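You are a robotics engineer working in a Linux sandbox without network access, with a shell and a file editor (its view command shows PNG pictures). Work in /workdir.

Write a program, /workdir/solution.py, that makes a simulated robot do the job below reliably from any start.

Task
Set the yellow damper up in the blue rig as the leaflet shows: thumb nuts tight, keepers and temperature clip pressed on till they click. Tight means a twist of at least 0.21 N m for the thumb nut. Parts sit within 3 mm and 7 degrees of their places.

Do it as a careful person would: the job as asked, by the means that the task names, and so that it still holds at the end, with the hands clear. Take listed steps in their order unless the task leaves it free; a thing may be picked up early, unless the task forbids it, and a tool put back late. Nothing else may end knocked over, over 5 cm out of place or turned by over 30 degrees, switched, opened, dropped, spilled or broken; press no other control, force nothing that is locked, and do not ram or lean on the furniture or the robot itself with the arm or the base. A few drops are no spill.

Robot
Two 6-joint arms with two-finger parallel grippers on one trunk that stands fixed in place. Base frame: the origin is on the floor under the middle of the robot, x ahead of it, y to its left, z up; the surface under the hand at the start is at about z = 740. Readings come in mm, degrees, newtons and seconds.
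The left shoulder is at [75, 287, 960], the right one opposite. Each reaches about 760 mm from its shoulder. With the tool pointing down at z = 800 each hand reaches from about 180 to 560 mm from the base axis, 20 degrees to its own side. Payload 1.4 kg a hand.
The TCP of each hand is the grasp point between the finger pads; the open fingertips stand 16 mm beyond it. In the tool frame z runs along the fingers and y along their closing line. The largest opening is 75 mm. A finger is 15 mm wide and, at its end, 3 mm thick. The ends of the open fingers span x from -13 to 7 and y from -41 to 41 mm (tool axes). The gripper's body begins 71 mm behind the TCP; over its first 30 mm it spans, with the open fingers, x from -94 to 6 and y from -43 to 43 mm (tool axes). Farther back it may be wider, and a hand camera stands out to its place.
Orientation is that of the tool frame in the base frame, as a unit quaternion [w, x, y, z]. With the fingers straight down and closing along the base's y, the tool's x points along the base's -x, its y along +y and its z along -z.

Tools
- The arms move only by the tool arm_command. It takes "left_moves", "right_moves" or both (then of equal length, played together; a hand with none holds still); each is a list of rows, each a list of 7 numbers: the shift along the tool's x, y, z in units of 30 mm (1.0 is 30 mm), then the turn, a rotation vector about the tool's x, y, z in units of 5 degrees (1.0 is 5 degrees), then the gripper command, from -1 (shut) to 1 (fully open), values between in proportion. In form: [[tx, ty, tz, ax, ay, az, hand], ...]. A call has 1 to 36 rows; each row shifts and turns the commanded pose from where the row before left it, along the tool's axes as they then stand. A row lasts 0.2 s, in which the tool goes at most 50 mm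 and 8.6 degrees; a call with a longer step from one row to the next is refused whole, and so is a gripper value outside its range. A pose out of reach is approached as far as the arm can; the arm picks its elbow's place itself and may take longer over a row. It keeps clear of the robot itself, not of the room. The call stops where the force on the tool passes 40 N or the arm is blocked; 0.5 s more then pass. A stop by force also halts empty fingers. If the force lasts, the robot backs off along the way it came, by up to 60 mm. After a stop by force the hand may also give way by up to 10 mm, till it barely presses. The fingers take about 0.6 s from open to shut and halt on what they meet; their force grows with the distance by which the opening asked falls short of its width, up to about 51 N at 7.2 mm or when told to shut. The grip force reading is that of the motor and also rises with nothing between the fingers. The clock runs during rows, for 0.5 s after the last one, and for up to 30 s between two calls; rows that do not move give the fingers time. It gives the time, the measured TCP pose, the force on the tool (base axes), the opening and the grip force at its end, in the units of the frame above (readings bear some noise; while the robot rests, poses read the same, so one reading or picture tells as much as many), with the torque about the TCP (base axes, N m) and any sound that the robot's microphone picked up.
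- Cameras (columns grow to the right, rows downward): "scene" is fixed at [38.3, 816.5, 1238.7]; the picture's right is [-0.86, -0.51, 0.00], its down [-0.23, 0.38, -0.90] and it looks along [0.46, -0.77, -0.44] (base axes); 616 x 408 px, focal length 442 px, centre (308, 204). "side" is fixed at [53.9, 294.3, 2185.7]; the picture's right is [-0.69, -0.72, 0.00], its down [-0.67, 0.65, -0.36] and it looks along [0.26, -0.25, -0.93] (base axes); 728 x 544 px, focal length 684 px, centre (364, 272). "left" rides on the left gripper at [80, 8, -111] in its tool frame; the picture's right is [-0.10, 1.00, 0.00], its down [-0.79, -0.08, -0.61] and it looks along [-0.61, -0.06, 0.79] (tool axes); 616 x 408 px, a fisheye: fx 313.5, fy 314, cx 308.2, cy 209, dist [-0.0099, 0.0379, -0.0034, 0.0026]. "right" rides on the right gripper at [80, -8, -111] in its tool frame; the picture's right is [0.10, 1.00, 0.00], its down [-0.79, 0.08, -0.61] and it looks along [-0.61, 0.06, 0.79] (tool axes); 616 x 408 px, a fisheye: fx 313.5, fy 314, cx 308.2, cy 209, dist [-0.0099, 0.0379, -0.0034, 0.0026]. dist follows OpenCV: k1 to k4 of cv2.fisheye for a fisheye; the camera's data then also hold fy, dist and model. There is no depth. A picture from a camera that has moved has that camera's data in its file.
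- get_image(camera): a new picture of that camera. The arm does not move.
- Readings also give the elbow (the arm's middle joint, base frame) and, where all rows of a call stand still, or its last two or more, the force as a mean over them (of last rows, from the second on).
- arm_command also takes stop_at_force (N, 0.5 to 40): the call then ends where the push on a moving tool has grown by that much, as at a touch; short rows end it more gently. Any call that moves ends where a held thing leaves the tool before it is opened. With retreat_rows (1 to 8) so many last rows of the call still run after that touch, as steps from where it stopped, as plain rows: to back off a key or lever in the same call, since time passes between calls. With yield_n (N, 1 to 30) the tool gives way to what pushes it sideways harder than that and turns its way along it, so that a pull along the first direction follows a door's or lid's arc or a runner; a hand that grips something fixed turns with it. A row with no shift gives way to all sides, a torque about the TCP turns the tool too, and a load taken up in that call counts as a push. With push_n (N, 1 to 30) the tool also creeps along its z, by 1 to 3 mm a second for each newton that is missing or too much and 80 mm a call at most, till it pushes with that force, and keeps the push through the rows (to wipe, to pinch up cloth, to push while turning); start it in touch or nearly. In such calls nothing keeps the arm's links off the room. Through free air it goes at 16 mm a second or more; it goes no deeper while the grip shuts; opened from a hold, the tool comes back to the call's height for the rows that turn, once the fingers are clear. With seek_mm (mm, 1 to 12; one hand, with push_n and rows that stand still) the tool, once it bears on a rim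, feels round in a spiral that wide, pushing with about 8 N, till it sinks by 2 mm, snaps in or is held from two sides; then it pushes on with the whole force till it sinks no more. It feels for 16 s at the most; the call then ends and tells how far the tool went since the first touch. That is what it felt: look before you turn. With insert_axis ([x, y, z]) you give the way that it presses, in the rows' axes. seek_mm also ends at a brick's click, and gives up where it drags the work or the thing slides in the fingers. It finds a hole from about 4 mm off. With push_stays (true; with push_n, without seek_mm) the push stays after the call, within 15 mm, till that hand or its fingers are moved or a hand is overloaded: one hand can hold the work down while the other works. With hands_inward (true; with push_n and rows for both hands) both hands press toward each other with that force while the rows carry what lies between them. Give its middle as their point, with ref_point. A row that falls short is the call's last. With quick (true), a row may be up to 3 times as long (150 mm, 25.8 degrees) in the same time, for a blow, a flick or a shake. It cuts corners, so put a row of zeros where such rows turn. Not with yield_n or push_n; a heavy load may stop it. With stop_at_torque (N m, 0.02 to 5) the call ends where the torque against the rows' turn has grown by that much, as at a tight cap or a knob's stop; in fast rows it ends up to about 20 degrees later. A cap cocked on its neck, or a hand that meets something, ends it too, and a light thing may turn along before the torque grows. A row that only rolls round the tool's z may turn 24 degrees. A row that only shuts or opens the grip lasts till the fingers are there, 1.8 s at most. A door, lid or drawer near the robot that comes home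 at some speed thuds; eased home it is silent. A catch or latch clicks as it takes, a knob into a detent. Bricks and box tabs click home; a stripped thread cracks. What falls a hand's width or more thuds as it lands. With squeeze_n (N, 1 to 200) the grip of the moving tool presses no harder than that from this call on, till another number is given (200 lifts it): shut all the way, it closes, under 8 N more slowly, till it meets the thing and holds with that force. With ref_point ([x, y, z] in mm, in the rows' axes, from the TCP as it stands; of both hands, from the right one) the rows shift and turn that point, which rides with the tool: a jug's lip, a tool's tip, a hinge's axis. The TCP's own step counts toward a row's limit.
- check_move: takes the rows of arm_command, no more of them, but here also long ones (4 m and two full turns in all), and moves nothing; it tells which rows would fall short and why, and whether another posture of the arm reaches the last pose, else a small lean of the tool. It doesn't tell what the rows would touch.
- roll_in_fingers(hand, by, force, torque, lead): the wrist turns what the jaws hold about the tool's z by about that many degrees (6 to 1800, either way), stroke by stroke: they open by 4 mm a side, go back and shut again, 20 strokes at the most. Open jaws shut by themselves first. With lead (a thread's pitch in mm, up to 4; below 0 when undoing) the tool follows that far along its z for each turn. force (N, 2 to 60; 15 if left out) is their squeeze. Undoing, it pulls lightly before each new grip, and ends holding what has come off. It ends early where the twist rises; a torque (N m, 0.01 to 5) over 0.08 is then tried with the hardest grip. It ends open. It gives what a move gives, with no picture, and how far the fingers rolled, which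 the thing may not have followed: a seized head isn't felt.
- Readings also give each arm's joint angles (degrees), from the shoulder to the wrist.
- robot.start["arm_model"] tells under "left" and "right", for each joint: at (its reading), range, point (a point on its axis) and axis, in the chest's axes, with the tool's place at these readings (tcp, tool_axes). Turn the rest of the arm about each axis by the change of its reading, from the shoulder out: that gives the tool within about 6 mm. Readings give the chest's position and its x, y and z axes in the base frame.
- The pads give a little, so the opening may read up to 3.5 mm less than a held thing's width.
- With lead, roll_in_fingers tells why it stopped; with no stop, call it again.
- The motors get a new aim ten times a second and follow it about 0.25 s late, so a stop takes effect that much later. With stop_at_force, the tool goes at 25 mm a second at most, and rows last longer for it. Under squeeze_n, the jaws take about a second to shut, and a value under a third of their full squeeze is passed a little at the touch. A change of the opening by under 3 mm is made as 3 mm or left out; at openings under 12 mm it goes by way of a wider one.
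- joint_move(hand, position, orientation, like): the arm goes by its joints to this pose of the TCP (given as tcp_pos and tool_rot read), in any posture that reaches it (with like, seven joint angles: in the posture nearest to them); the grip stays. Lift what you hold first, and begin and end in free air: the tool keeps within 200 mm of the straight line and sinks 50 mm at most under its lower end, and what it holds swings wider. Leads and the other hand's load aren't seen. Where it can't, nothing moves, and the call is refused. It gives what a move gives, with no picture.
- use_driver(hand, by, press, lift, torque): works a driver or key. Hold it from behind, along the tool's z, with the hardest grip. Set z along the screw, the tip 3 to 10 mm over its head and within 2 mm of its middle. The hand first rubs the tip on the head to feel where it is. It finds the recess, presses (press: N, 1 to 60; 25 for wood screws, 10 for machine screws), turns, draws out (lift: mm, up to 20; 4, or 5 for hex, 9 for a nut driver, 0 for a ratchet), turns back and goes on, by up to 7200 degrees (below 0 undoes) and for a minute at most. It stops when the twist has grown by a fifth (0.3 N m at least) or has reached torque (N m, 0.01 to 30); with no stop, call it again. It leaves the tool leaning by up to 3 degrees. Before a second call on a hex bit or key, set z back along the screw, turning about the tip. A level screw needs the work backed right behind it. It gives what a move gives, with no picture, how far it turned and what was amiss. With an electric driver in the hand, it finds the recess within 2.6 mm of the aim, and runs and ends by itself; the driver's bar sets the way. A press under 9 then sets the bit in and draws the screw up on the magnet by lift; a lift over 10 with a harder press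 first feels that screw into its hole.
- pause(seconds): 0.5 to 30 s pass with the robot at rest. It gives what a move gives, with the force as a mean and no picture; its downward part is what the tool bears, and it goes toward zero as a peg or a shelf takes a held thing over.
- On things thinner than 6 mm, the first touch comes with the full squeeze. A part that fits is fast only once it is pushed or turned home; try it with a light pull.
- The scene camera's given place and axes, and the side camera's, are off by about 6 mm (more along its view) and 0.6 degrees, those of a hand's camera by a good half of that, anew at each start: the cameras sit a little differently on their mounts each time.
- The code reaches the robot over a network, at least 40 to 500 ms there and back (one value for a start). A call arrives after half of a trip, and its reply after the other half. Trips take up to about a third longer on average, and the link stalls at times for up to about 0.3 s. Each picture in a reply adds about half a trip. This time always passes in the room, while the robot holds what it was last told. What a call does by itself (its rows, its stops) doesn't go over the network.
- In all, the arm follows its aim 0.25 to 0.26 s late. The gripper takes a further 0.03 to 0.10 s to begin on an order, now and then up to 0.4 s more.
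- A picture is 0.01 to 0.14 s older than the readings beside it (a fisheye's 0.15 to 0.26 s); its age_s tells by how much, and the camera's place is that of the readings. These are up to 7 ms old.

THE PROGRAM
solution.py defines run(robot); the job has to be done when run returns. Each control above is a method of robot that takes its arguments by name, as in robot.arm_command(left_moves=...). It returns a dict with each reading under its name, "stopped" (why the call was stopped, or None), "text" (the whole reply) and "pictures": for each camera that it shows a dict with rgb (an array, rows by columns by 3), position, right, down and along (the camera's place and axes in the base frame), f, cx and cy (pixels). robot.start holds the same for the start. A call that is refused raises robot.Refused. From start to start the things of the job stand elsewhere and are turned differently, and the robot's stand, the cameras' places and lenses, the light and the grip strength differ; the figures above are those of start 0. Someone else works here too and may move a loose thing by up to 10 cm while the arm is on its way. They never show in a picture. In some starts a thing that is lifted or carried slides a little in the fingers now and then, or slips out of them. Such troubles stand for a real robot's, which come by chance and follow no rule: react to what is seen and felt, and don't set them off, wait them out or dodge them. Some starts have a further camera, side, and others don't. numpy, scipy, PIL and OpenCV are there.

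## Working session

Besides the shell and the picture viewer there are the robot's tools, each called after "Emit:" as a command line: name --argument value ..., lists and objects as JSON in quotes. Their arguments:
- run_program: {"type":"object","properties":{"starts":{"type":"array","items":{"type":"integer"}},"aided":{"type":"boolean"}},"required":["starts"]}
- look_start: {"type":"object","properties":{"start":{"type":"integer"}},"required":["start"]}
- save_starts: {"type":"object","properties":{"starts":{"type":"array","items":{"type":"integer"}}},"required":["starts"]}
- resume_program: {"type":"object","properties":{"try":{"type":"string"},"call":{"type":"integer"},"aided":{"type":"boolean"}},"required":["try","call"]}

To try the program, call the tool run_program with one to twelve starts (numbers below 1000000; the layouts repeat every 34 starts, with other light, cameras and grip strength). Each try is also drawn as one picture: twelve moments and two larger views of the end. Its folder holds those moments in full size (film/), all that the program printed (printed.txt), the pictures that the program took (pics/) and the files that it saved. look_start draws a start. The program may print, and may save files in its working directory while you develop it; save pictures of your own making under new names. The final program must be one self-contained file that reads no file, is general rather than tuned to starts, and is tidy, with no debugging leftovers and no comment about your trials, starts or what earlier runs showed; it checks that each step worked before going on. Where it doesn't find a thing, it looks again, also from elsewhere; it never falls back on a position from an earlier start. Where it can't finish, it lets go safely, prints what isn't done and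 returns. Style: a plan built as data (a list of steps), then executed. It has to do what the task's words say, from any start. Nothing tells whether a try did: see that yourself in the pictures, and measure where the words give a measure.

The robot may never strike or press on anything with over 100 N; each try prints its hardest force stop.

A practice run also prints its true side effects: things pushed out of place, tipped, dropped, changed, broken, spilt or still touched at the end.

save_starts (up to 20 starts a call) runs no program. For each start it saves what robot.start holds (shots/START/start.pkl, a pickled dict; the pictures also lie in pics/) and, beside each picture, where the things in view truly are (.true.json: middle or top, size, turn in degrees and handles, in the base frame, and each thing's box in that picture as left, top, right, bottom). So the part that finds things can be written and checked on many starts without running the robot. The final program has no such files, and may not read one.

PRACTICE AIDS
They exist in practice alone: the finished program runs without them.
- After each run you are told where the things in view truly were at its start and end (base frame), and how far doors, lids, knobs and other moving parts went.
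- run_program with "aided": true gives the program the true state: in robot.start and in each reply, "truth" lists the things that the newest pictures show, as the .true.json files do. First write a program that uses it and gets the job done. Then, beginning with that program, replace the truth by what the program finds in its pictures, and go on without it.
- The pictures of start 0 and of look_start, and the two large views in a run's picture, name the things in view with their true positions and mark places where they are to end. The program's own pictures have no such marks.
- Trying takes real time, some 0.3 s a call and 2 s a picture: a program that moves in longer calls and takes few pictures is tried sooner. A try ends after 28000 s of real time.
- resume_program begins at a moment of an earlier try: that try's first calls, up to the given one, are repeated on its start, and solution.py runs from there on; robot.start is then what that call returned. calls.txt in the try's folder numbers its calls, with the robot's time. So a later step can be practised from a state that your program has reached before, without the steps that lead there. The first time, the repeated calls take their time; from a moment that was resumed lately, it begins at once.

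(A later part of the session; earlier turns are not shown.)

Emit:
run_program --starts '[152,153,154,155,156,157,158,160,161,162,163,165]' --aided true

```text
start 152: the program ran to its end; ended at 3255 s after 1398 calls; force stops 1, the hardest at 53 N; side effects: none; picture: runs/050_start152/film.png
truly, at the start (base frame, mm): load cell middle [612.0, 429.0, 775.0], turned 172.0 degrees; crosshead block middle [545.0, -318.0, 775.0], turned -11.0 degrees; test damper middle [242.0, 81.0, 758.0], turned -105.0 degrees; eye spacer middle [238.0, 261.0, 746.0], turned -176.0 degrees; eye bush middle [508.0, 423.0, 753.0], turned 67.0 degrees; eye washer middle [351.0, 377.0, 760.0], turned -75.0 degrees; load weight middle [443.0, -429.0, 747.0], turned -94.0 degrees; eye spacer middle [314.0, -118.0, 746.0], turned 72.0 degrees; eye bush middle [542.0, -189.0, 753.0], turned 79.0 degrees; eye washer middle [366.0, 319.0, 760.0], turned -75.0 degrees; load weight middle [432.0, -325.0, 747.0], turned -65.0 degrees; stroke sensor middle [341.0, 49.0, 748.0], turned -91.0 degrees; load saddle middle [295.0, -406.0, 762.0], turned -37.0 degrees; thumb nut middle [471.0, 352.0, 748.0], turned -39.0 degrees; sensor keeper middle [224.0, 342.0, 747.0], turned 93.0 degrees; thumb nut middle [250.0, -241.0, 748.0], turned 58.0 degrees
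truly, at the end (base frame, mm): load cell middle [465.0, 206.0, 795.0], turned -90.0 degrees; crosshead block middle [465.0, -88.0, 795.0], turned -90.0 degrees; test damper middle [353.0, 43.0, 758.0], turned -88.0 degrees; eye spacer middle [465.0, 174.0, 786.0], turned -151.0 degrees; eye bush middle [508.0, 423.0, 753.0], turned 67.0 degrees; eye washer middle [351.0, 377.0, 760.0], turned -75.0 degrees; load weight middle [443.0, -429.0, 747.0], turned -94.0 degrees; eye spacer middle [465.0, -76.0, 786.0], turned 40.0 degrees; eye bush middle [542.0, -189.0, 753.0], turned 79.0 degrees; eye washer middle [366.0, 319.0, 760.0], turned -75.0 degrees; load weight middle [430.0, -327.0, 747.0], turned -68.0 degrees; stroke sensor middle [399.0, 20.0, 778.0], turned -90.0 degrees; load saddle middle [465.0, 55.0, 782.0], turned 90.0 degrees; thumb nut middle [471.0, 352.0, 748.0], turned -39.0 degrees; sensor keeper middle [224.0, 342.0, 747.0], turned 93.0 degrees; thumb nut middle [250.0, -241.0, 748.0], turned 58.0 degrees
crosshead on the carriage: forced drop
damper on both pins: forced drop
damper on both pins: no hand could take it
damper on both pins: no hand could take it
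damper on both pins: no hand could take it
damper on both pins: no hand could take it
damper on both pins: no hand could take it
damper on both pins: no hand could take it
damper on both pins: no hand could take it
damper on both pins: no hand could take it
damper on both pins: no hand could take it
FAILED 4
sensor on its studs: no hand could take it
sensor on its studs: forced drop
sensor on its studs: forced drop
saddle on its posts: forced drop
saddle on its posts: it doesn't sit in its place
saddle on its posts: it doesn't sit in its place
saddle on its posts: it doesn't sit in its place
saddle on its posts: stopped in row 4 (left hand): the force on the tool passed its limit at 53 N (the readings are from after the stop); the commanded pose is now the measured one
saddle on its posts: it doesn't sit in its place
saddle on its posts: it doesn't sit in its place
saddle on its posts: it isn't where it was
saddle on its posts: the fingers didn't shut on it as they should
saddle on its posts: it doesn't sit in its place
FAILED 15

start 153: the program ran to its end; ended at 3031 s after 1285 calls; force stops 0; side effects: none; picture: runs/050_start153/film.png
truly, at the start (base frame, mm): load cell middle [637.0, 316.0, 775.0], turned -113.0 degrees; crosshead block middle [484.0, -261.0, 775.0], turned -38.0 degrees; test damper middle [242.0, 266.0, 758.0], turned 85.0 degrees; eye spacer middle [363.0, 391.0, 746.0], turned -34.0 degrees; eye bush middle [421.0, 470.0, 753.0], turned -72.0 degrees; eye washer middle [533.0, 432.0, 760.0], turned -101.0 degrees; load weight middle [287.0, -392.0, 747.0], turned -29.0 degrees; eye spacer middle [227.0, -117.0, 746.0], turned -111.0 degrees; eye bush middle [200.0, -234.0, 753.0], turned 92.0 degrees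; eye washer middle [522.0, 373.0, 760.0], turned -101.0 degrees; load weight middle [560.0, -92.0, 747.0], turned 78.0 degrees; stroke sensor middle [344.0, -32.0, 748.0], turned -78.0 degrees; load saddle middle [305.0, -237.0, 762.0], turned 91.0 degrees; thumb nut middle [326.0, 114.0, 748.0], turned 179.0 degrees; sensor keeper middle [331.0, 294.0, 747.0], turned 18.0 degrees; thumb nut middle [222.0, -316.0, 748.0], turned 126.0 degrees
truly, at the end (base frame, mm): load cell middle [465.0, 256.0, 795.0], turned -91.0 degrees; crosshead block middle [465.0, -37.0, 795.0], turned -90.0 degrees; test damper middle [466.0, 100.0, 802.0], turned -90.0 degrees; eye spacer middle [464.0, 226.0, 786.0], turned -59.0 degrees; eye bush middle [421.0, 470.0, 753.0], turned -72.0 degrees; eye washer middle [533.0, 432.0, 760.0], turned -101.0 degrees; load weight middle [287.0, -392.0, 747.0], turned -29.0 degrees; eye spacer middle [464.0, -24.0, 786.0], turned 155.0 degrees; eye bush middle [200.0, -234.0, 753.0], turned 92.0 degrees; eye washer middle [522.0, 373.0, 760.0], turned -101.0 degrees; load weight middle [560.0, -92.0, 747.0], turned 78.0 degrees; stroke sensor middle [399.0, 70.0, 778.0], turned -90.0 degrees; load saddle middle [465.0, 105.0, 842.0], turned 91.0 degrees; thumb nut middle [340.0, 99.0, 748.0], turned 162.0 degrees; sensor keeper middle [331.0, 294.0, 747.0], turned 18.0 degrees; thumb nut middle [222.0, -316.0, 748.0], turned 126.0 degrees
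load cell on its pad: forced drop
spacer on the load cell pin: stopped in row 6 (left hand): the held thing left the tool; the commanded pose is now the measured one
damper on both pins: forced drop
damper on both pins: the arm didn't get where it was sent
damper on both pins: forced drop
damper on both pins: it had to be tipped over
damper on both pins: it had to be tipped over
sensor on its studs: forced drop
sensor on its studs: it doesn't sit in its place
sensor on its studs: it had to be dragged clear
sensor on its studs: forced drop
sensor on its studs: something is in the hand's way
sensor on its studs: it had to be tipped over
temperature clip on the green band: forced drop
saddle on its posts: forced drop

start 154: the program ran to its end; ended at 2823 s after 1361 calls; force stops 1, the hardest at 40 N; side effects: none; picture: runs/050_start154/film.png
truly, at the start (base frame, mm): load cell middle [343.0, 420.0, 775.0], turned 176.0 degrees; crosshead block middle [669.0, -129.0, 775.0], turned 98.0 degrees; test damper middle [285.0, 44.0, 758.0], turned -85.0 degrees; eye spacer middle [267.0, 334.0, 746.0], turned 111.0 degrees; eye bush middle [372.0, 493.0, 753.0], turned -133.0 degrees; eye washer middle [489.0, 447.0, 760.0], turned -108.0 degrees; load weight middle [400.0, -208.0, 747.0], turned 31.0 degrees; eye spacer middle [363.0, -5.0, 746.0], turned -168.0 degrees; eye bush middle [722.0, -297.0, 753.0], turned 109.0 degrees; eye washer middle [471.0, 390.0, 760.0], turned -108.0 degrees; load weight middle [566.0, -381.0, 747.0], turned -142.0 degrees; stroke sensor middle [373.0, 169.0, 748.0], turned 88.0 degrees; load saddle middle [501.0, -214.0, 762.0], turned -76.0 degrees; thumb nut middle [419.0, 564.0, 748.0], turned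 67.0 degrees; sensor keeper middle [606.0, 48.0, 747.0], turned -76.0 degrees; thumb nut middle [594.0, -243.0, 748.0], turned -100.0 degrees
truly, at the end (base frame, mm): load cell middle [515.0, 256.0, 795.0], turned -90.0 degrees; crosshead block middle [514.0, -38.0, 795.0], turned -89.0 degrees; test damper middle [514.0, 100.0, 802.0], turned -90.0 degrees; eye spacer middle [514.0, 224.0, 786.0], turned 31.0 degrees; eye bush middle [372.0, 493.0, 753.0], turned -133.0 degrees; eye washer middle [489.0, 448.0, 760.0], turned -108.0 degrees; load weight middle [400.0, -208.0, 747.0], turned 31.0 degrees; eye spacer middle [514.0, -25.0, 786.0], turned 170.0 degrees; eye bush middle [722.0, -297.0, 753.0], turned 109.0 degrees; eye washer middle [427.0, 429.0, 741.0], turned -150.0 degrees; load weight middle [566.0, -381.0, 747.0], turned -142.0 degrees; stroke sensor middle [370.0, 46.0, 748.0], turned -74.0 degrees; load saddle middle [515.0, 105.0, 842.0], turned 90.0 degrees; thumb nut middle [419.0, 564.0, 748.0], turned 67.0 degrees; sensor keeper middle [641.0, 19.0, 748.0], turned -40.0 degrees; thumb nut middle [595.0, -243.0, 748.0], turned -102.0 degrees
load cell on its pad: forced drop
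damper on both pins: forced drop
damper on both pins: something is in the hand's way
damper on both pins: forced drop
sensor on its studs: forced drop
sensor on its studs: it isn't where it was
sensor on its studs: stopped in row 1 (left hand): the held thing left the tool; the commanded pose is now the measured one
sensor on its studs: something is in the hand's way
sensor on its studs: it had to be tipped over
sensor on its studs: forced drop
sensor on its studs: something is in the hand's way
sensor on its studs: stopped in row 1 (left hand): the force on the tool passed its limit at 40 N (the readings are from after the stop); the commanded pose is now the measured one
sensor on its studs: it had to be dragged clear
sensor on its studs: something is in the hand's way
FAILED 11
temperature clip on the green band: forced drop
saddle on its posts: forced drop
saddle on its posts: it has slid too far in the fingers

start 155: the program ran to its end; ended at 5335 s after 2596 calls; force stops 0; side effects: w rig damper on the floor; picture: runs/050_start155/film.png
truly, at the start (base frame, mm): load cell middle [674.0, 429.0, 775.0], turned 55.0 degrees; crosshead block middle [462.0, -273.0, 775.0], turned 151.0 degrees; test damper middle [343.0, 135.0, 758.0], turned -85.0 degrees; eye spacer middle [408.0, 291.0, 746.0], turned -169.0 degrees; eye bush middle [701.0, 511.0, 753.0], turned -94.0 degrees; eye washer middle [548.0, 523.0, 760.0], turned -73.0 degrees; load weight middle [607.0, -216.0, 747.0], turned -168.0 degrees; eye spacer middle [406.0, 144.0, 746.0], turned -172.0 degrees; eye bush middle [308.0, -84.0, 753.0], turned 122.0 degrees; eye washer middle [565.0, 466.0, 760.0], turned -73.0 degrees; load weight middle [459.0, -177.0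, 747.0], turned 97.0 degrees; stroke sensor middle [586.0, 228.0, 748.0], turned -88.0 degrees; load saddle middle [611.0, -62.0, 762.0], turned -173.0 degrees; thumb nut middle [381.0, 350.0, 748.0], turned 158.0 degrees; sensor keeper middle [367.0, 483.0, 747.0], turned 69.0 degrees; thumb nut middle [327.0, -218.0, 748.0], turned -105.0 degrees
truly, at the end (base frame, mm): load cell middle [514.0, 306.0, 795.0], turned -92.0 degrees; crosshead block middle [516.0, 12.0, 795.0], turned -91.0 degrees; test damper middle [328.0, 17.0, 18.0], turned -90.0 degrees; eye spacer middle [513.0, 276.0, 786.0], turned -165.0 degrees; eye bush middle [701.0, 511.0, 753.0], turned -94.0 degrees; eye washer middle [548.0, 523.0, 760.0], turned -73.0 degrees; load weight middle [607.0, -216.0, 747.0], turned -168.0 degrees; eye spacer middle [516.0, 24.0, 786.0], turned 158.0 degrees; eye bush middle [308.0, -84.0, 753.0], turned 122.0 degrees; eye washer middle [565.0, 466.0, 760.0], turned -73.0 degrees; load weight middle [459.0, -177.0, 747.0], turned 97.0 degrees; stroke sensor middle [383.0, 198.0, 753.0], turned 33.0 degrees; load saddle middle [514.0, 154.0, 795.0], turned 90.0 degrees; thumb nut middle [381.0, 350.0, 748.0], turned 158.0 degrees; sensor keeper middle [367.0, 483.0, 747.0], turned 69.0 degrees; thumb nut middle [327.0, -218.0, 748.0], turned -105.0 degrees
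crosshead on the carriage: forced drop
damper on both pins: forced drop
damper on both pins: forced drop
damper on both pins: it is nowhere to be seen
damper on both pins: it is nowhere to be seen
damper on both pins: it is nowhere to be seen
damper on both pins: it is nowhere to be seen
damper on both pins: it is nowhere to be seen
damper on both pins: it is nowhere to be seen
damper on both pins: it is nowhere to be seen
damper on both pins: it is nowhere to be seen
FAILED 4
sensor on its studs: it had to be dragged clear
sensor on its studs: it had to be dragged clear
sensor on its studs: it had to be dragged clear
sensor on its studs: it had to be dragged clear
sensor on its studs: it had to be dragged clear
sensor on its studs: it had to be dragged clear
sensor on its studs: it had to be dragged clear
sensor on its studs: forced drop
sensor on its studs: forced drop
sensor on its studs: something is in the hand's way
FAILED 11
saddle on its posts: forced drop
saddle on its posts: it doesn't sit in its place
saddle on its posts: it doesn't sit in its place
saddle on its posts: it doesn't sit in its place
saddle on its posts: it doesn't sit in its place
saddle on its posts: it doesn't sit in its place
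saddle on its posts: it doesn't sit in its place
saddle on its posts: it doesn't sit in its place
saddle on its posts: it doesn't sit in its place
saddle on its posts: it doesn't sit in its place
FAILED 15

start 156: the program ran to its end; ended at 4011 s after 2081 calls; force stops 2, the hardest at 54 N; side effects: w rig damper is still touched; picture: runs/050_start156/film.png
truly, at the start (base frame, mm): load cell middle [572.0, 467.0, 775.0], turned 80.0 degrees; crosshead block middle [308.0, -262.0, 775.0], turned 145.0 degrees; test damper middle [215.0, 39.0, 758.0], turned -86.0 degrees; eye spacer middle [278.0, 463.0, 746.0], turned 33.0 degrees; eye bush middle [260.0, 287.0, 753.0], turned 50.0 degrees; eye washer middle [404.0, 487.0, 760.0], turned -60.0 degrees; load weight middle [193.0, -388.0, 747.0], turned 150.0 degrees; eye spacer middle [457.0, -206.0, 746.0], turned -76.0 degrees; eye bush middle [213.0, -208.0, 753.0], turned -66.0 degrees; eye washer middle [434.0, 435.0, 760.0], turned -60.0 degrees; load weight middle [485.0, -274.0, 747.0], turned -20.0 degrees; stroke sensor middle [269.0, 119.0, 748.0], turned -89.0 degrees; load saddle middle [391.0, -364.0, 762.0], turned 134.0 degrees; thumb nut middle [353.0, 364.0, 748.0], turned 169.0 degrees; sensor keeper middle [592.0, 311.0, 747.0], turned -10.0 degrees; thumb nut middle [217.0, -275.0, 748.0], turned -44.0 degrees
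truly, at the end (base frame, mm): 
load cell on its pad: forced drop
spacer on the load cell pin: stopped in row 7 (left hand): the held thing left the tool; the commanded pose is now the measured one
damper on both pins: forced drop
damper on both pins: it had to be tipped over
damper on both pins: it had to be tipped over
damper on both pins: forced drop
damper on both pins: stopped in row 15 (right hand): the held thing left the tool; the commanded pose is now the measured one
damper on both pins: stopped in row 8 (left hand): the held thing left the tool; the commanded pose is now the measured one
damper on both pins: it has slid too far in the fingers
damper on both pins: something is in the hand's way
damper on both pins: it is nowhere to be seen
damper on both pins: it is nowhere to be seen
FAILED 4
sensor on its studs: it isn't where it was
sensor on its studs: forced drop
sensor on its studs: something is in the hand's way
sensor on its studs: something is in the hand's way
sensor on its studs: something is in the hand's way
sensor on its studs: something is in the hand's way
sensor on its studs: it had to be tipped over
sensor on its studs: forced drop
saddle on its posts: forced drop
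saddle on its posts: it doesn't sit in its place
saddle on its posts: it doesn't sit in its place
saddle on its posts: it doesn't sit in its place
saddle on its posts: stopped in row 3 (left hand): the force on the tool passed its limit at 54 N (the readings are from after the stop); the commanded pose is now the measured one
saddle on its posts: it doesn't sit in its place
saddle on its posts: it doesn't sit in its place
saddle on its posts: it doesn't sit in its place
saddle on its posts: stopped in row 3 (left hand): the force on the tool passed its limit at 51 N (the readings are from after the stop); the commanded pose is now the measured one
saddle on its posts: it doesn't sit in its place
FAILED 15

start 157: the program ran to its end; ended at 2455 s after 1130 calls; force stops 0; side effects: none; picture: runs/050_start157/film.png
truly, at the start (base frame, mm): load cell middle [621.0, 481.0, 775.0], turned 117.0 degrees; crosshead block middle [622.0, -274.0, 775.0], turned 8.0 degrees; test damper middle [219.0, 129.0, 758.0], turned -69.0 degrees; eye spacer middle [459.0, 496.0, 746.0], turned 75.0 degrees; eye bush middle [519.0, 431.0, 753.0], turned 59.0 degrees; eye washer middle [304.0, 410.0, 760.0], turned -109.0 degrees; load weight middle [482.0, -181.0, 747.0], turned -7.0 degrees; eye spacer middle [297.0, -231.0, 746.0], turned -151.0 degrees; eye bush middle [215.0, -184.0, 753.0], turned 125.0 degrees; eye washer middle [284.0, 354.0, 760.0], turned -109.0 degrees; load weight middle [369.0, -183.0, 747.0], turned -105.0 degrees; stroke sensor middle [320.0, 130.0, 748.0], turned -90.0 degrees; load saddle middle [323.0, -325.0, 762.0], turned -119.0 degrees; thumb nut middle [283.0, 493.0, 748.0], turned -127.0 degrees; sensor keeper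 middle [354.0, 153.0, 747.0], turned -152.0 degrees; thumb nut middle [267.0, -113.0, 748.0], turned 133.0 degrees
truly, at the end (base frame, mm): load cell middle [465.0, 306.0, 795.0], turned -90.0 degrees; crosshead block middle [466.0, 12.0, 795.0], turned -91.0 degrees; test damper middle [468.0, 149.0, 802.0], turned -90.0 degrees; eye spacer middle [466.0, 275.0, 786.0], turned 50.0 degrees; eye bush middle [519.0, 431.0, 753.0], turned 59.0 degrees; eye washer middle [304.0, 410.0, 760.0], turned -109.0 degrees; load weight middle [482.0, -181.0, 747.0], turned -7.0 degrees; eye spacer middle [466.0, 24.0, 786.0], turned -168.0 degrees; eye bush middle [215.0, -184.0, 753.0], turned 125.0 degrees; eye washer middle [284.0, 354.0, 760.0], turned -109.0 degrees; load weight middle [369.0, -183.0, 747.0], turned -105.0 degrees; stroke sensor middle [399.0, 120.0, 778.0], turned -90.0 degrees; load saddle middle [466.0, 155.0, 842.0], turned -90.0 degrees; thumb nut middle [283.0, 493.0, 748.0], turned -127.0 degrees; sensor keeper middle [284.0, 145.0, 747.0], turned -141.0 degrees; thumb nut middle [267.0, -113.0, 748.0], turned 133.0 degrees
crosshead on the carriage: forced drop
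damper on both pins: forced drop
damper on both pins: forced drop
damper on both pins: it had to be tipped over
sensor on its studs: forced drop
sensor on its studs: it had to be tipped over
sensor on its studs: it had to be dragged clear
sensor on its studs: forced drop
sensor on its studs: something is in the hand's way
temperature clip on the green band: forced drop
saddle on its posts: forced drop

start 158: the program ran to its end; ended at 1847 s after 890 calls; force stops 0; side effects: none; picture: runs/050_start158/film.png
truly, at the start (base frame, mm): load cell middle [383.0, 231.0, 775.0], turned -88.0 degrees; crosshead block middle [614.0, -297.0, 775.0], turned 17.0 degrees; test damper middle [301.0, 39.0, 758.0], turned -89.0 degrees; eye spacer middle [618.0, 202.0, 746.0], turned -143.0 degrees; eye bush middle [623.0, 74.0, 753.0], turned 170.0 degrees; eye washer middle [375.0, 419.0, 760.0], turned -67.0 degrees; load weight middle [357.0, -382.0, 747.0], turned 37.0 degrees; eye spacer middle [371.0, -166.0, 746.0], turned -133.0 degrees; eye bush middle [475.0, -252.0, 753.0], turned 67.0 degrees; eye washer middle [399.0, 364.0, 760.0], turned -67.0 degrees; load weight middle [471.0, -350.0, 747.0], turned 35.0 degrees; stroke sensor middle [350.0, 23.0, 748.0], turned 87.0 degrees; load saddle middle [367.0, -248.0, 762.0], turned -87.0 degrees; thumb nut middle [452.0, 542.0, 748.0], turned 62.0 degrees; sensor keeper middle [416.0, 95.0, 747.0], turned -75.0 degrees; thumb nut middle [615.0, -166.0, 748.0], turned -160.0 degrees
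truly, at the end (base frame, mm): load cell middle [515.0, 256.0, 795.0], turned -90.0 degrees; crosshead block middle [515.0, -37.0, 795.0], turned -90.0 degrees; test damper middle [516.0, 101.0, 802.0], turned -90.0 degrees; eye spacer middle [515.0, 225.0, 786.0], turned -121.0 degrees; eye bush middle [627.0, 145.0, 753.0], turned 138.0 degrees; eye washer middle [375.0, 419.0, 760.0], turned -67.0 degrees; load weight middle [357.0, -382.0, 747.0], turned 37.0 degrees; eye spacer middle [515.0, -24.0, 786.0], turned -142.0 degrees; eye bush middle [352.0, -25.0, 753.0], turned 58.0 degrees; eye washer middle [399.0, 364.0, 760.0], turned -67.0 degrees; load weight middle [471.0, -350.0, 747.0], turned 35.0 degrees; stroke sensor middle [449.0, 70.0, 778.0], turned -90.0 degrees; load saddle middle [516.0, 105.0, 842.0], turned 90.0 degrees; thumb nut middle [452.0, 542.0, 748.0], turned 62.0 degrees; sensor keeper middle [416.0, 95.0, 747.0], turned -75.0 degrees; thumb nut middle [615.0, -166.0, 748.0], turned -160.0 degrees
crosshead on the carriage: forced drop
damper on both pins: forced drop
damper on both pins: forced drop
sensor on its studs: it isn't where it was
sensor on its studs: forced drop
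sensor on its studs: forced drop
temperature clip on the green band: forced drop
saddle on its posts: forced drop

start 160: the program ran to its end; ended at 7600 s after 3632 calls; force stops 0; side effects: w rig clip on the floor; picture: runs/050_start160/film.png
truly, at the start (base frame, mm): load cell middle [295.0, 498.0, 775.0], turned 72.0 degrees; crosshead block middle [678.0, -283.0, 775.0], turned 0.0 degrees; test damper middle [269.0, 48.0, 758.0], turned 90.0 degrees; eye spacer middle [409.0, 105.0, 746.0], turned 159.0 degrees; eye bush middle [473.0, 403.0, 753.0], turned 97.0 degrees; eye washer middle [389.0, 454.0, 760.0], turned -93.0 degrees; load weight middle [271.0, -351.0, 747.0], turned -80.0 degrees; eye spacer middle [332.0, -183.0, 746.0], turned 102.0 degrees; eye bush middle [633.0, 4.0, 753.0], turned -10.0 degrees; eye washer middle [386.0, 394.0, 760.0], turned -93.0 degrees; load weight middle [423.0, -208.0, 747.0], turned 76.0 degrees; stroke sensor middle [339.0, 11.0, 748.0], turned -103.0 degrees; load saddle middle [633.0, -184.0, 762.0], turned 22.0 degrees; thumb nut middle [314.0, 346.0, 748.0], turned -123.0 degrees; sensor keeper middle [587.0, 323.0, 747.0], turned -26.0 degrees; thumb nut middle [452.0, -303.0, 748.0], turned 27.0 degrees
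truly, at the end (base frame, mm): load cell middle [514.0, 256.0, 795.0], turned -92.0 degrees; crosshead block middle [516.0, -38.0, 795.0], turned -91.0 degrees; test damper middle [516.0, 95.0, 778.0], turned -111.0 degrees; eye spacer middle [513.0, 225.0, 786.0], turned 146.0 degrees; eye bush middle [473.0, 403.0, 753.0], turned 97.0 degrees; eye washer middle [386.0, 458.0, 760.0], turned 155.0 degrees; load weight middle [271.0, -351.0, 747.0], turned -80.0 degrees; eye spacer middle [516.0, -25.0, 786.0], turned 76.0 degrees; eye bush middle [632.0, 2.0, 753.0], turned -10.0 degrees; eye washer middle [386.0, 394.0, 760.0], turned -93.0 degrees; load weight middle [423.0, -208.0, 747.0], turned 76.0 degrees; stroke sensor middle [449.0, 69.0, 778.0], turned -90.0 degrees; load saddle middle [515.0, 106.0, 818.0], turned -90.0 degrees; thumb nut middle [314.0, 346.0, 748.0], turned -123.0 degrees; sensor keeper middle [587.0, 323.0, 747.0], turned -26.0 degrees; thumb nut middle [452.0, -303.0, 748.0], turned 27.0 degrees
load cell on its pad: it isn't where it was
load cell on its pad: forced drop
damper on both pins: forced drop
damper on both pins: forced drop
sensor on its studs: forced drop
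sensor on its studs: the fingers didn't shut on it as they should
sensor on its studs: the fingers didn't shut on it as they should
sensor on its studs: it isn't where it was
sensor on its studs: forced drop
sensor on its studs: it had to be tipped over
temperature clip on the green band: forced drop
temperature clip on the green band: it didn't click
temperature clip on the green band: it isn't where it was
temperature clip on the green band: something is in the hand's way
temperature clip on the green band: it is nowhere to be seen
temperature clip on the green band: it is nowhere to be seen
temperature clip on the green band: it is nowhere to be seen
temperature clip on the green band: it is nowhere to be seen
temperature clip on the green band: no hand could take it
temperature clip on the green band: it is nowhere to be seen
FAILED 14
saddle on its posts: forced drop
saddle on its posts: it doesn't sit in its place
saddle on its posts: it is nowhere to be seen
saddle on its posts: it doesn't sit in its place
saddle on its posts: it doesn't sit in its place
saddle on its posts: it doesn't sit in its place
saddle on its posts: it is nowhere to be seen
saddle on its posts: it is nowhere to be seen
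saddle on its posts: the arm didn't get where it was sent
saddle on its posts: it had to be dragged clear
FAILED 15

start 161: the program ran to its end; ended at 3306 s after 1482 calls; force stops 0; side effects: none; picture: runs/050_start161/film.png
truly, at the start (base frame, mm): load cell middle [632.0, 474.0, 775.0], turned 145.0 degrees; crosshead block middle [688.0, -155.0, 775.0], turned -179.0 degrees; test damper middle [330.0, 27.0, 758.0], turned -88.0 degrees; eye spacer middle [335.0, 369.0, 746.0], turned -148.0 degrees; eye bush middle [600.0, 368.0, 753.0], turned 22.0 degrees; eye washer middle [496.0, 461.0, 760.0], turned -110.0 degrees; load weight middle [418.0, -178.0, 747.0], turned 51.0 degrees; eye spacer middle [430.0, -253.0, 746.0], turned 78.0 degrees; eye bush middle [344.0, -175.0, 753.0], turned -79.0 degrees; eye washer middle [476.0, 405.0, 760.0], turned -110.0 degrees; load weight middle [552.0, -342.0, 747.0], turned -115.0 degrees; stroke sensor middle [419.0, 168.0, 748.0], turned -93.0 degrees; load saddle middle [480.0, -446.0, 762.0], turned 135.0 degrees; thumb nut middle [374.0, 497.0, 748.0], turned -80.0 degrees; sensor keeper middle [451.0, 336.0, 747.0], turned -88.0 degrees; thumb nut middle [528.0, -262.0, 748.0], turned -80.0 degrees
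truly, at the end (base frame, mm): load cell middle [565.0, 256.0, 795.0], turned -91.0 degrees; crosshead block middle [566.0, -37.0, 795.0], turned -91.0 degrees; test damper middle [568.0, 99.0, 802.0], turned -90.0 degrees; eye spacer middle [565.0, 224.0, 786.0], turned 147.0 degrees; eye bush middle [600.0, 368.0, 753.0], turned 22.0 degrees; eye washer middle [496.0, 461.0, 760.0], turned -110.0 degrees; load weight middle [418.0, -178.0, 747.0], turned 51.0 degrees; eye spacer middle [565.0, -25.0, 786.0], turned 104.0 degrees; eye bush middle [344.0, -175.0, 753.0], turned -79.0 degrees; eye washer middle [476.0, 405.0, 760.0], turned -110.0 degrees; load weight middle [552.0, -341.0, 747.0], turned -115.0 degrees; stroke sensor middle [499.0, 70.0, 778.0], turned -90.0 degrees; load saddle middle [565.0, 105.0, 842.0], turned -90.0 degrees; thumb nut middle [374.0, 497.0, 748.0], turned -80.0 degrees; sensor keeper middle [451.0, 336.0, 747.0], turned -88.0 degrees; thumb nut middle [528.0, -262.0, 748.0], turned -80.0 degrees
crosshead on the carriage: forced drop
damper on both pins: forced drop
damper on both pins: forced drop
damper on both pins: stopped in row 6 (left hand): the held thing left the tool; the commanded pose is now the measured one
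damper on both pins: stopped in row 7 (right hand): the arm was blocked; the commanded pose is now the measured one
sensor on its studs: it isn't where it was
sensor on its studs: forced drop
sensor on its studs: it had to be dragged clear
sensor on its studs: it had to be tipped over
sensor on its studs: forced drop
temperature clip on the green band: forced drop
temperature clip on the green band: it didn't click
temperature clip on the green band: it didn't click
temperature clip on the green band: it didn't click
temperature clip on the green band: it didn't click
temperature clip on the green band: the fingers didn't shut on it as they should
temperature clip on the green band: no hand could take it
temperature clip on the green band: no hand could take it
temperature clip on the green band: no hand could take it
temperature clip on the green band: no hand could take it
FAILED 14
saddle on its posts: forced drop

start 162: the program ran to its end; ended at 5673 s after 2307 calls; force stops 5, the hardest at 48 N; side effects: none; picture: runs/050_start162/film.png
truly, at the start (base frame, mm): load cell middle [273.0, 423.0, 775.0], turned -14.0 degrees; crosshead block middle [385.0, -183.0, 775.0], turned -26.0 degrees; test damper middle [267.0, 126.0, 758.0], turned -89.0 degrees; eye spacer middle [256.0, 585.0, 746.0], turned 172.0 degrees; eye bush middle [560.0, 116.0, 753.0], turned 59.0 degrees; eye washer middle [498.0, 493.0, 760.0], turned -111.0 degrees; load weight middle [274.0, -208.0, 747.0], turned 152.0 degrees; eye spacer middle [377.0, -254.0, 746.0], turned 90.0 degrees; eye bush middle [570.0, -113.0, 753.0], turned -101.0 degrees; eye washer middle [476.0, 438.0, 760.0], turned -111.0 degrees; load weight middle [449.0, -283.0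, 747.0], turned 107.0 degrees; stroke sensor middle [340.0, 156.0, 748.0], turned -86.0 degrees; load saddle middle [238.0, -305.0, 762.0], turned -124.0 degrees; thumb nut middle [405.0, 481.0, 748.0], turned 158.0 degrees; sensor keeper middle [254.0, 328.0, 747.0], turned 146.0 degrees; thumb nut middle [307.0, -61.0, 748.0], turned -31.0 degrees
truly, at the end (base frame, mm): 
crosshead on the carriage: forced drop
damper on both pins: forced drop
damper on both pins: stopped in row 4 (left hand): the force on the tool passed its limit at 42 N (the readings are from after the stop); the commanded pose is now the measured one
damper on both pins: forced drop
damper on both pins: something is in the hand's way
damper on both pins: something is in the hand's way
damper on both pins: something is in the hand's way
sensor on its studs: it isn't where it was
sensor on its studs: forced drop
sensor on its studs: forced drop
sensor on its studs: something is in the hand's way
sensor on its studs: something is in the hand's way
sensor on its studs: it had to be dragged clear
temperature clip on the green band: forced drop
temperature clip on the green band: it didn't click
temperature clip on the green band: it didn't click
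temperature clip on the green band: stopped in row 32 (left hand): the held thing left the tool; the commanded pose is now the measured one
temperature clip on the green band: it is nowhere to be seen
temperature clip on the green band: it is nowhere to be seen
temperature clip on the green band: it is nowhere to be seen
temperature clip on the green band: it is nowhere to be seen
temperature clip on the green band: it is nowhere to be seen
temperature clip on the green band: it is nowhere to be seen
FAILED 14
saddle on its posts: forced drop

start 163: the program ran to its end; ended at 7691 s after 3197 calls; force stops 0; side effects: none; picture: runs/050_start163/film.png
truly, at the start (base frame, mm): load cell middle [610.0, 401.0, 775.0], turned -112.0 degrees; crosshead block middle [503.0, -235.0, 775.0], turned 89.0 degrees; test damper middle [265.0, 98.0, 758.0], turned -85.0 degrees; eye spacer middle [592.0, 301.0, 746.0], turned -148.0 degrees; eye bush middle [282.0, 396.0, 753.0], turned 102.0 degrees; eye washer middle [395.0, 471.0, 760.0], turned -110.0 degrees; load weight middle [341.0, -400.0, 747.0], turned 61.0 degrees; eye spacer middle [581.0, -179.0, 746.0], turned -130.0 degrees; eye bush middle [585.0, -42.0, 753.0], turned -53.0 degrees; eye washer middle [374.0, 415.0, 760.0], turned -110.0 degrees; load weight middle [312.0, -95.0, 747.0], turned -164.0 degrees; stroke sensor middle [333.0, 66.0, 748.0], turned -98.0 degrees; load saddle middle [482.0, -384.0, 762.0], turned -127.0 degrees; thumb nut middle [298.0, 482.0, 748.0], turned -7.0 degrees; sensor keeper middle [327.0, 320.0, 747.0], turned -139.0 degrees; thumb nut middle [263.0, -176.0, 748.0], turned -69.0 degrees
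truly, at the end (base frame, mm): load cell middle [631.0, 237.0, 758.0], turned -116.0 degrees; crosshead block middle [466.0, -37.0, 795.0], turned -91.0 degrees; test damper middle [265.0, 98.0, 758.0], turned -85.0 degrees; eye spacer middle [466.0, -25.0, 786.0], turned 168.0 degrees; eye bush middle [282.0, 396.0, 753.0], turned 102.0 degrees; eye washer middle [395.0, 471.0, 760.0], turned -110.0 degrees; load weight middle [341.0, -400.0, 747.0], turned 61.0 degrees; eye spacer middle [581.0, -179.0, 746.0], turned -130.0 degrees; eye bush middle [585.0, -42.0, 753.0], turned -53.0 degrees; eye washer middle [374.0, 415.0, 760.0], turned -110.0 degrees; load weight middle [312.0, -95.0, 747.0], turned -164.0 degrees; stroke sensor middle [399.0, 70.0, 778.0], turned -90.0 degrees; load saddle middle [465.0, 105.0, 782.0], turned -90.0 degrees; thumb nut middle [298.0, 482.0, 748.0], turned -7.0 degrees; sensor keeper middle [327.0, 320.0, 747.0], turned -139.0 degrees; thumb nut middle [263.0, -176.0, 748.0], turned -69.0 degrees
load cell on its pad: forced drop
load cell on its pad: it is nowhere to be seen
load cell on its pad: it is nowhere to be seen
load cell on its pad: it isn't where it was
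load cell on its pad: it is nowhere to be seen
load cell on its pad: it is nowhere to be seen
load cell on its pad: it is nowhere to be seen
load cell on its pad: it is nowhere to be seen
load cell on its pad: it is nowhere to be seen
load cell on its pad: it is nowhere to be seen
FAILED 0
sensor on its studs: forced drop
sensor on its studs: forced drop
sensor on its studs: something is in the hand's way
saddle on its posts: forced drop
saddle on its posts: it doesn't sit in its place
saddle on its posts: it doesn't sit in its place
saddle on its posts: it doesn't sit in its place
saddle on its posts: the fingers didn't shut on it as they should
saddle on its posts: the fingers didn't shut on it as they should
saddle on its posts: it isn't where it was
saddle on its posts: it isn't where it was
saddle on its posts: it isn't where it was
saddle on its posts: it doesn't sit in its place
FAILED 15

start 165: the program ran to its end; ended at 3211 s after 1257 calls; force stops 0; side effects: none; picture: runs/050_start165/film.png
truly, at the start (base frame, mm): load cell middle [575.0, 360.0, 775.0], turned -179.0 degrees; crosshead block middle [273.0, -227.0, 775.0], turned 158.0 degrees; test damper middle [263.0, 8.0, 758.0], turned -92.0 degrees; eye spacer middle [542.0, 243.0, 746.0], turned -171.0 degrees; eye bush middle [203.0, 56.0, 753.0], turned -169.0 degrees; eye washer middle [394.0, 439.0, 760.0], turned -104.0 degrees; load weight middle [264.0, -341.0, 747.0], turned 163.0 degrees; eye spacer middle [200.0, -63.0, 746.0], turned 138.0 degrees; eye bush middle [569.0, -198.0, 753.0], turned 47.0 degrees; eye washer middle [379.0, 381.0, 760.0], turned -104.0 degrees; load weight middle [343.0, -416.0, 747.0], turned 70.0 degrees; stroke sensor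 middle [335.0, -48.0, 748.0], turned 99.0 degrees; load saddle middle [369.0, -339.0, 762.0], turned 89.0 degrees; thumb nut middle [238.0, 213.0, 748.0], turned -143.0 degrees; sensor keeper middle [527.0, 304.0, 747.0], turned -38.0 degrees; thumb nut middle [472.0, -281.0, 748.0], turned 168.0 degrees
truly, at the end (base frame, mm): load cell middle [465.0, 206.0, 795.0], turned -90.0 degrees; crosshead block middle [464.0, -88.0, 795.0], turned -89.0 degrees; test damper middle [466.0, 49.0, 802.0], turned -89.0 degrees; eye spacer middle [464.0, 176.0, 786.0], turned -180.0 degrees; eye bush middle [203.0, 56.0, 753.0], turned -169.0 degrees; eye washer middle [394.0, 439.0, 760.0], turned -104.0 degrees; load weight middle [264.0, -341.0, 747.0], turned 163.0 degrees; eye spacer middle [464.0, -75.0, 786.0], turned 82.0 degrees; eye bush middle [569.0, -198.0, 753.0], turned 47.0 degrees; eye washer middle [379.0, 381.0, 760.0], turned -104.0 degrees; load weight middle [343.0, -416.0, 747.0], turned 70.0 degrees; stroke sensor middle [340.0, -104.0, 748.0], turned 90.0 degrees; load saddle middle [465.0, 55.0, 842.0], turned 90.0 degrees; thumb nut middle [238.0, 213.0, 748.0], turned -143.0 degrees; sensor keeper middle [530.0, 293.0, 747.0], turned -41.0 degrees; thumb nut middle [472.0, -281.0, 748.0], turned 168.0 degrees
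load cell on its pad: forced drop
damper on both pins: forced drop
damper on both pins: the fingers didn't shut on it as they should
damper on both pins: forced drop
damper on both pins: it had to be tipped over
damper on both pins: it had to be tipped over
sensor on its studs: forced drop
sensor on its studs: something is in the hand's way
sensor on its studs: it had to be dragged clear
sensor on its studs: it had to be dragged clear
sensor on its studs: it had to be dragged clear
sensor on its studs: it had to be dragged clear
sensor on its studs: the fingers didn't shut on it as they should
sensor on its studs: it had to be dragged clear
sensor on its studs: it had to be tipped over
sensor on its studs: the fingers didn't shut on it as they should
FAILED 11
temperature clip on the green band: forced drop
saddle on its posts: forced drop
```

```bash
cd /workdir; cat src/l_fitter.py | sed -n 1,95p
```

```text
# ---------------------------------------------------------------- fitting the parts

ATTEMPTS = 10
AWKWARD = 14.0  # the cost of a grasp that is better avoided
PUSHES = (18, 26, 34, 42, 50, 58)  # N
# Where a pin is felt for, in strides along the camera's line of sight, in which it judges worst, and across it.
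HOPS = [(-0.4, 0), (-1.4, 0), (0.6, 0), (-0.7, -1), (-0.7, 1), (-2.4, 0), (-0.6, 0), (1.6, 0),
        (-1.8, -1), (-1.8, 1), (0.4, -1), (0.4, 1), (-3.3, 0)]
THREAD_PITCH, MOST_TURNING = 1.5, 2600
TIGHT = 0.42  # N m, twice what the task asks


@dataclass
class Grip:
    hand: Hand
    thing: Thing
    taken: np.ndarray  # the thing's pose in the tool frame when the fingers shut, or since it last slid
    width: float

    def __post_init__(self):
        self.held, self.origin = self.taken, self.thing.pose

    @property
    def pose(self):
        return self.hand.pose @ self.held

    @property
    def middle(self):
        return apply(self.held, self.thing.kind.shape.middle)

    @property
    def bearing(self):
        """The leads with which the arm takes up the thing's weight."""
        hand = self.hand
        return -self.thing.kind.weight * leads_to_press(hand.side, hand.joints + hand.offsets, self.middle)

    @property
    def holds(self):
        return self.hand.opening == 0 and self.hand.width > max(self.width - 4, 2)

    @property
    def give(self):
        """How far the thing could slide down and still be held."""
        pinch, skin = apply(self.hand.pose, FINGER_END), apply(self.pose, skin_of(self.thing.kind.shape, 2.0))
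        return (skin - pinch)[norm((skin - pinch)[:, :2]) < 12, 2].max(initial=0) + 4

    @property
    def grasps(self):
        return Grasps(self.thing.kind, [inverse(self.held)], [self.width], [0])

    def tool_for(self, pose):
        return pose @ inverse(self.held)

    def check(self):
        if not self.holds:
            raise Setback("it slipped out of the fingers")
        self.thing.pose = self.pose


def tolerances(kind, sideways, upward):
    """How closely a part has to be brought to a pose, along and about the three axes."""
    extent = np.abs(kind.shape.points).max(0)
    spin = 3 if kind.symmetry == ROUND else np.clip(57 * sideways / extent[:2].max(), 0.25, 1)
    return np.r_[sideways, sideways, upward, np.clip(70 / extent[1::-1], 0.6, 1.5), spin]


class Fitter(Bench):
    def __init__(self, robot):
        super().__init__(robot)
        self.grip = self.doubtful = None
        self.shunned, self.dropped = [], set()

    def carry_out(self, step):
        """Does a step, starting it anew after each setback. Returns whether it is done."""
        self.shunned = []
        self.listen()
        for _ in range(ATTEMPTS):
            try:
                self.put_right(step)
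                self.bring_forward(step)
                self.fit(step)
                return True
            except Setback as setback:
                print(f"{step.label}: {setback}")
                note("SETBACK", str(setback))
        return False

    def listen(self):
        for hand in self.hands:
            hand.heard = ""

    @property
    def clicked(self):
        return any(sound in hand.heard for hand in self.hands for sound in ("snap", "click"))
```

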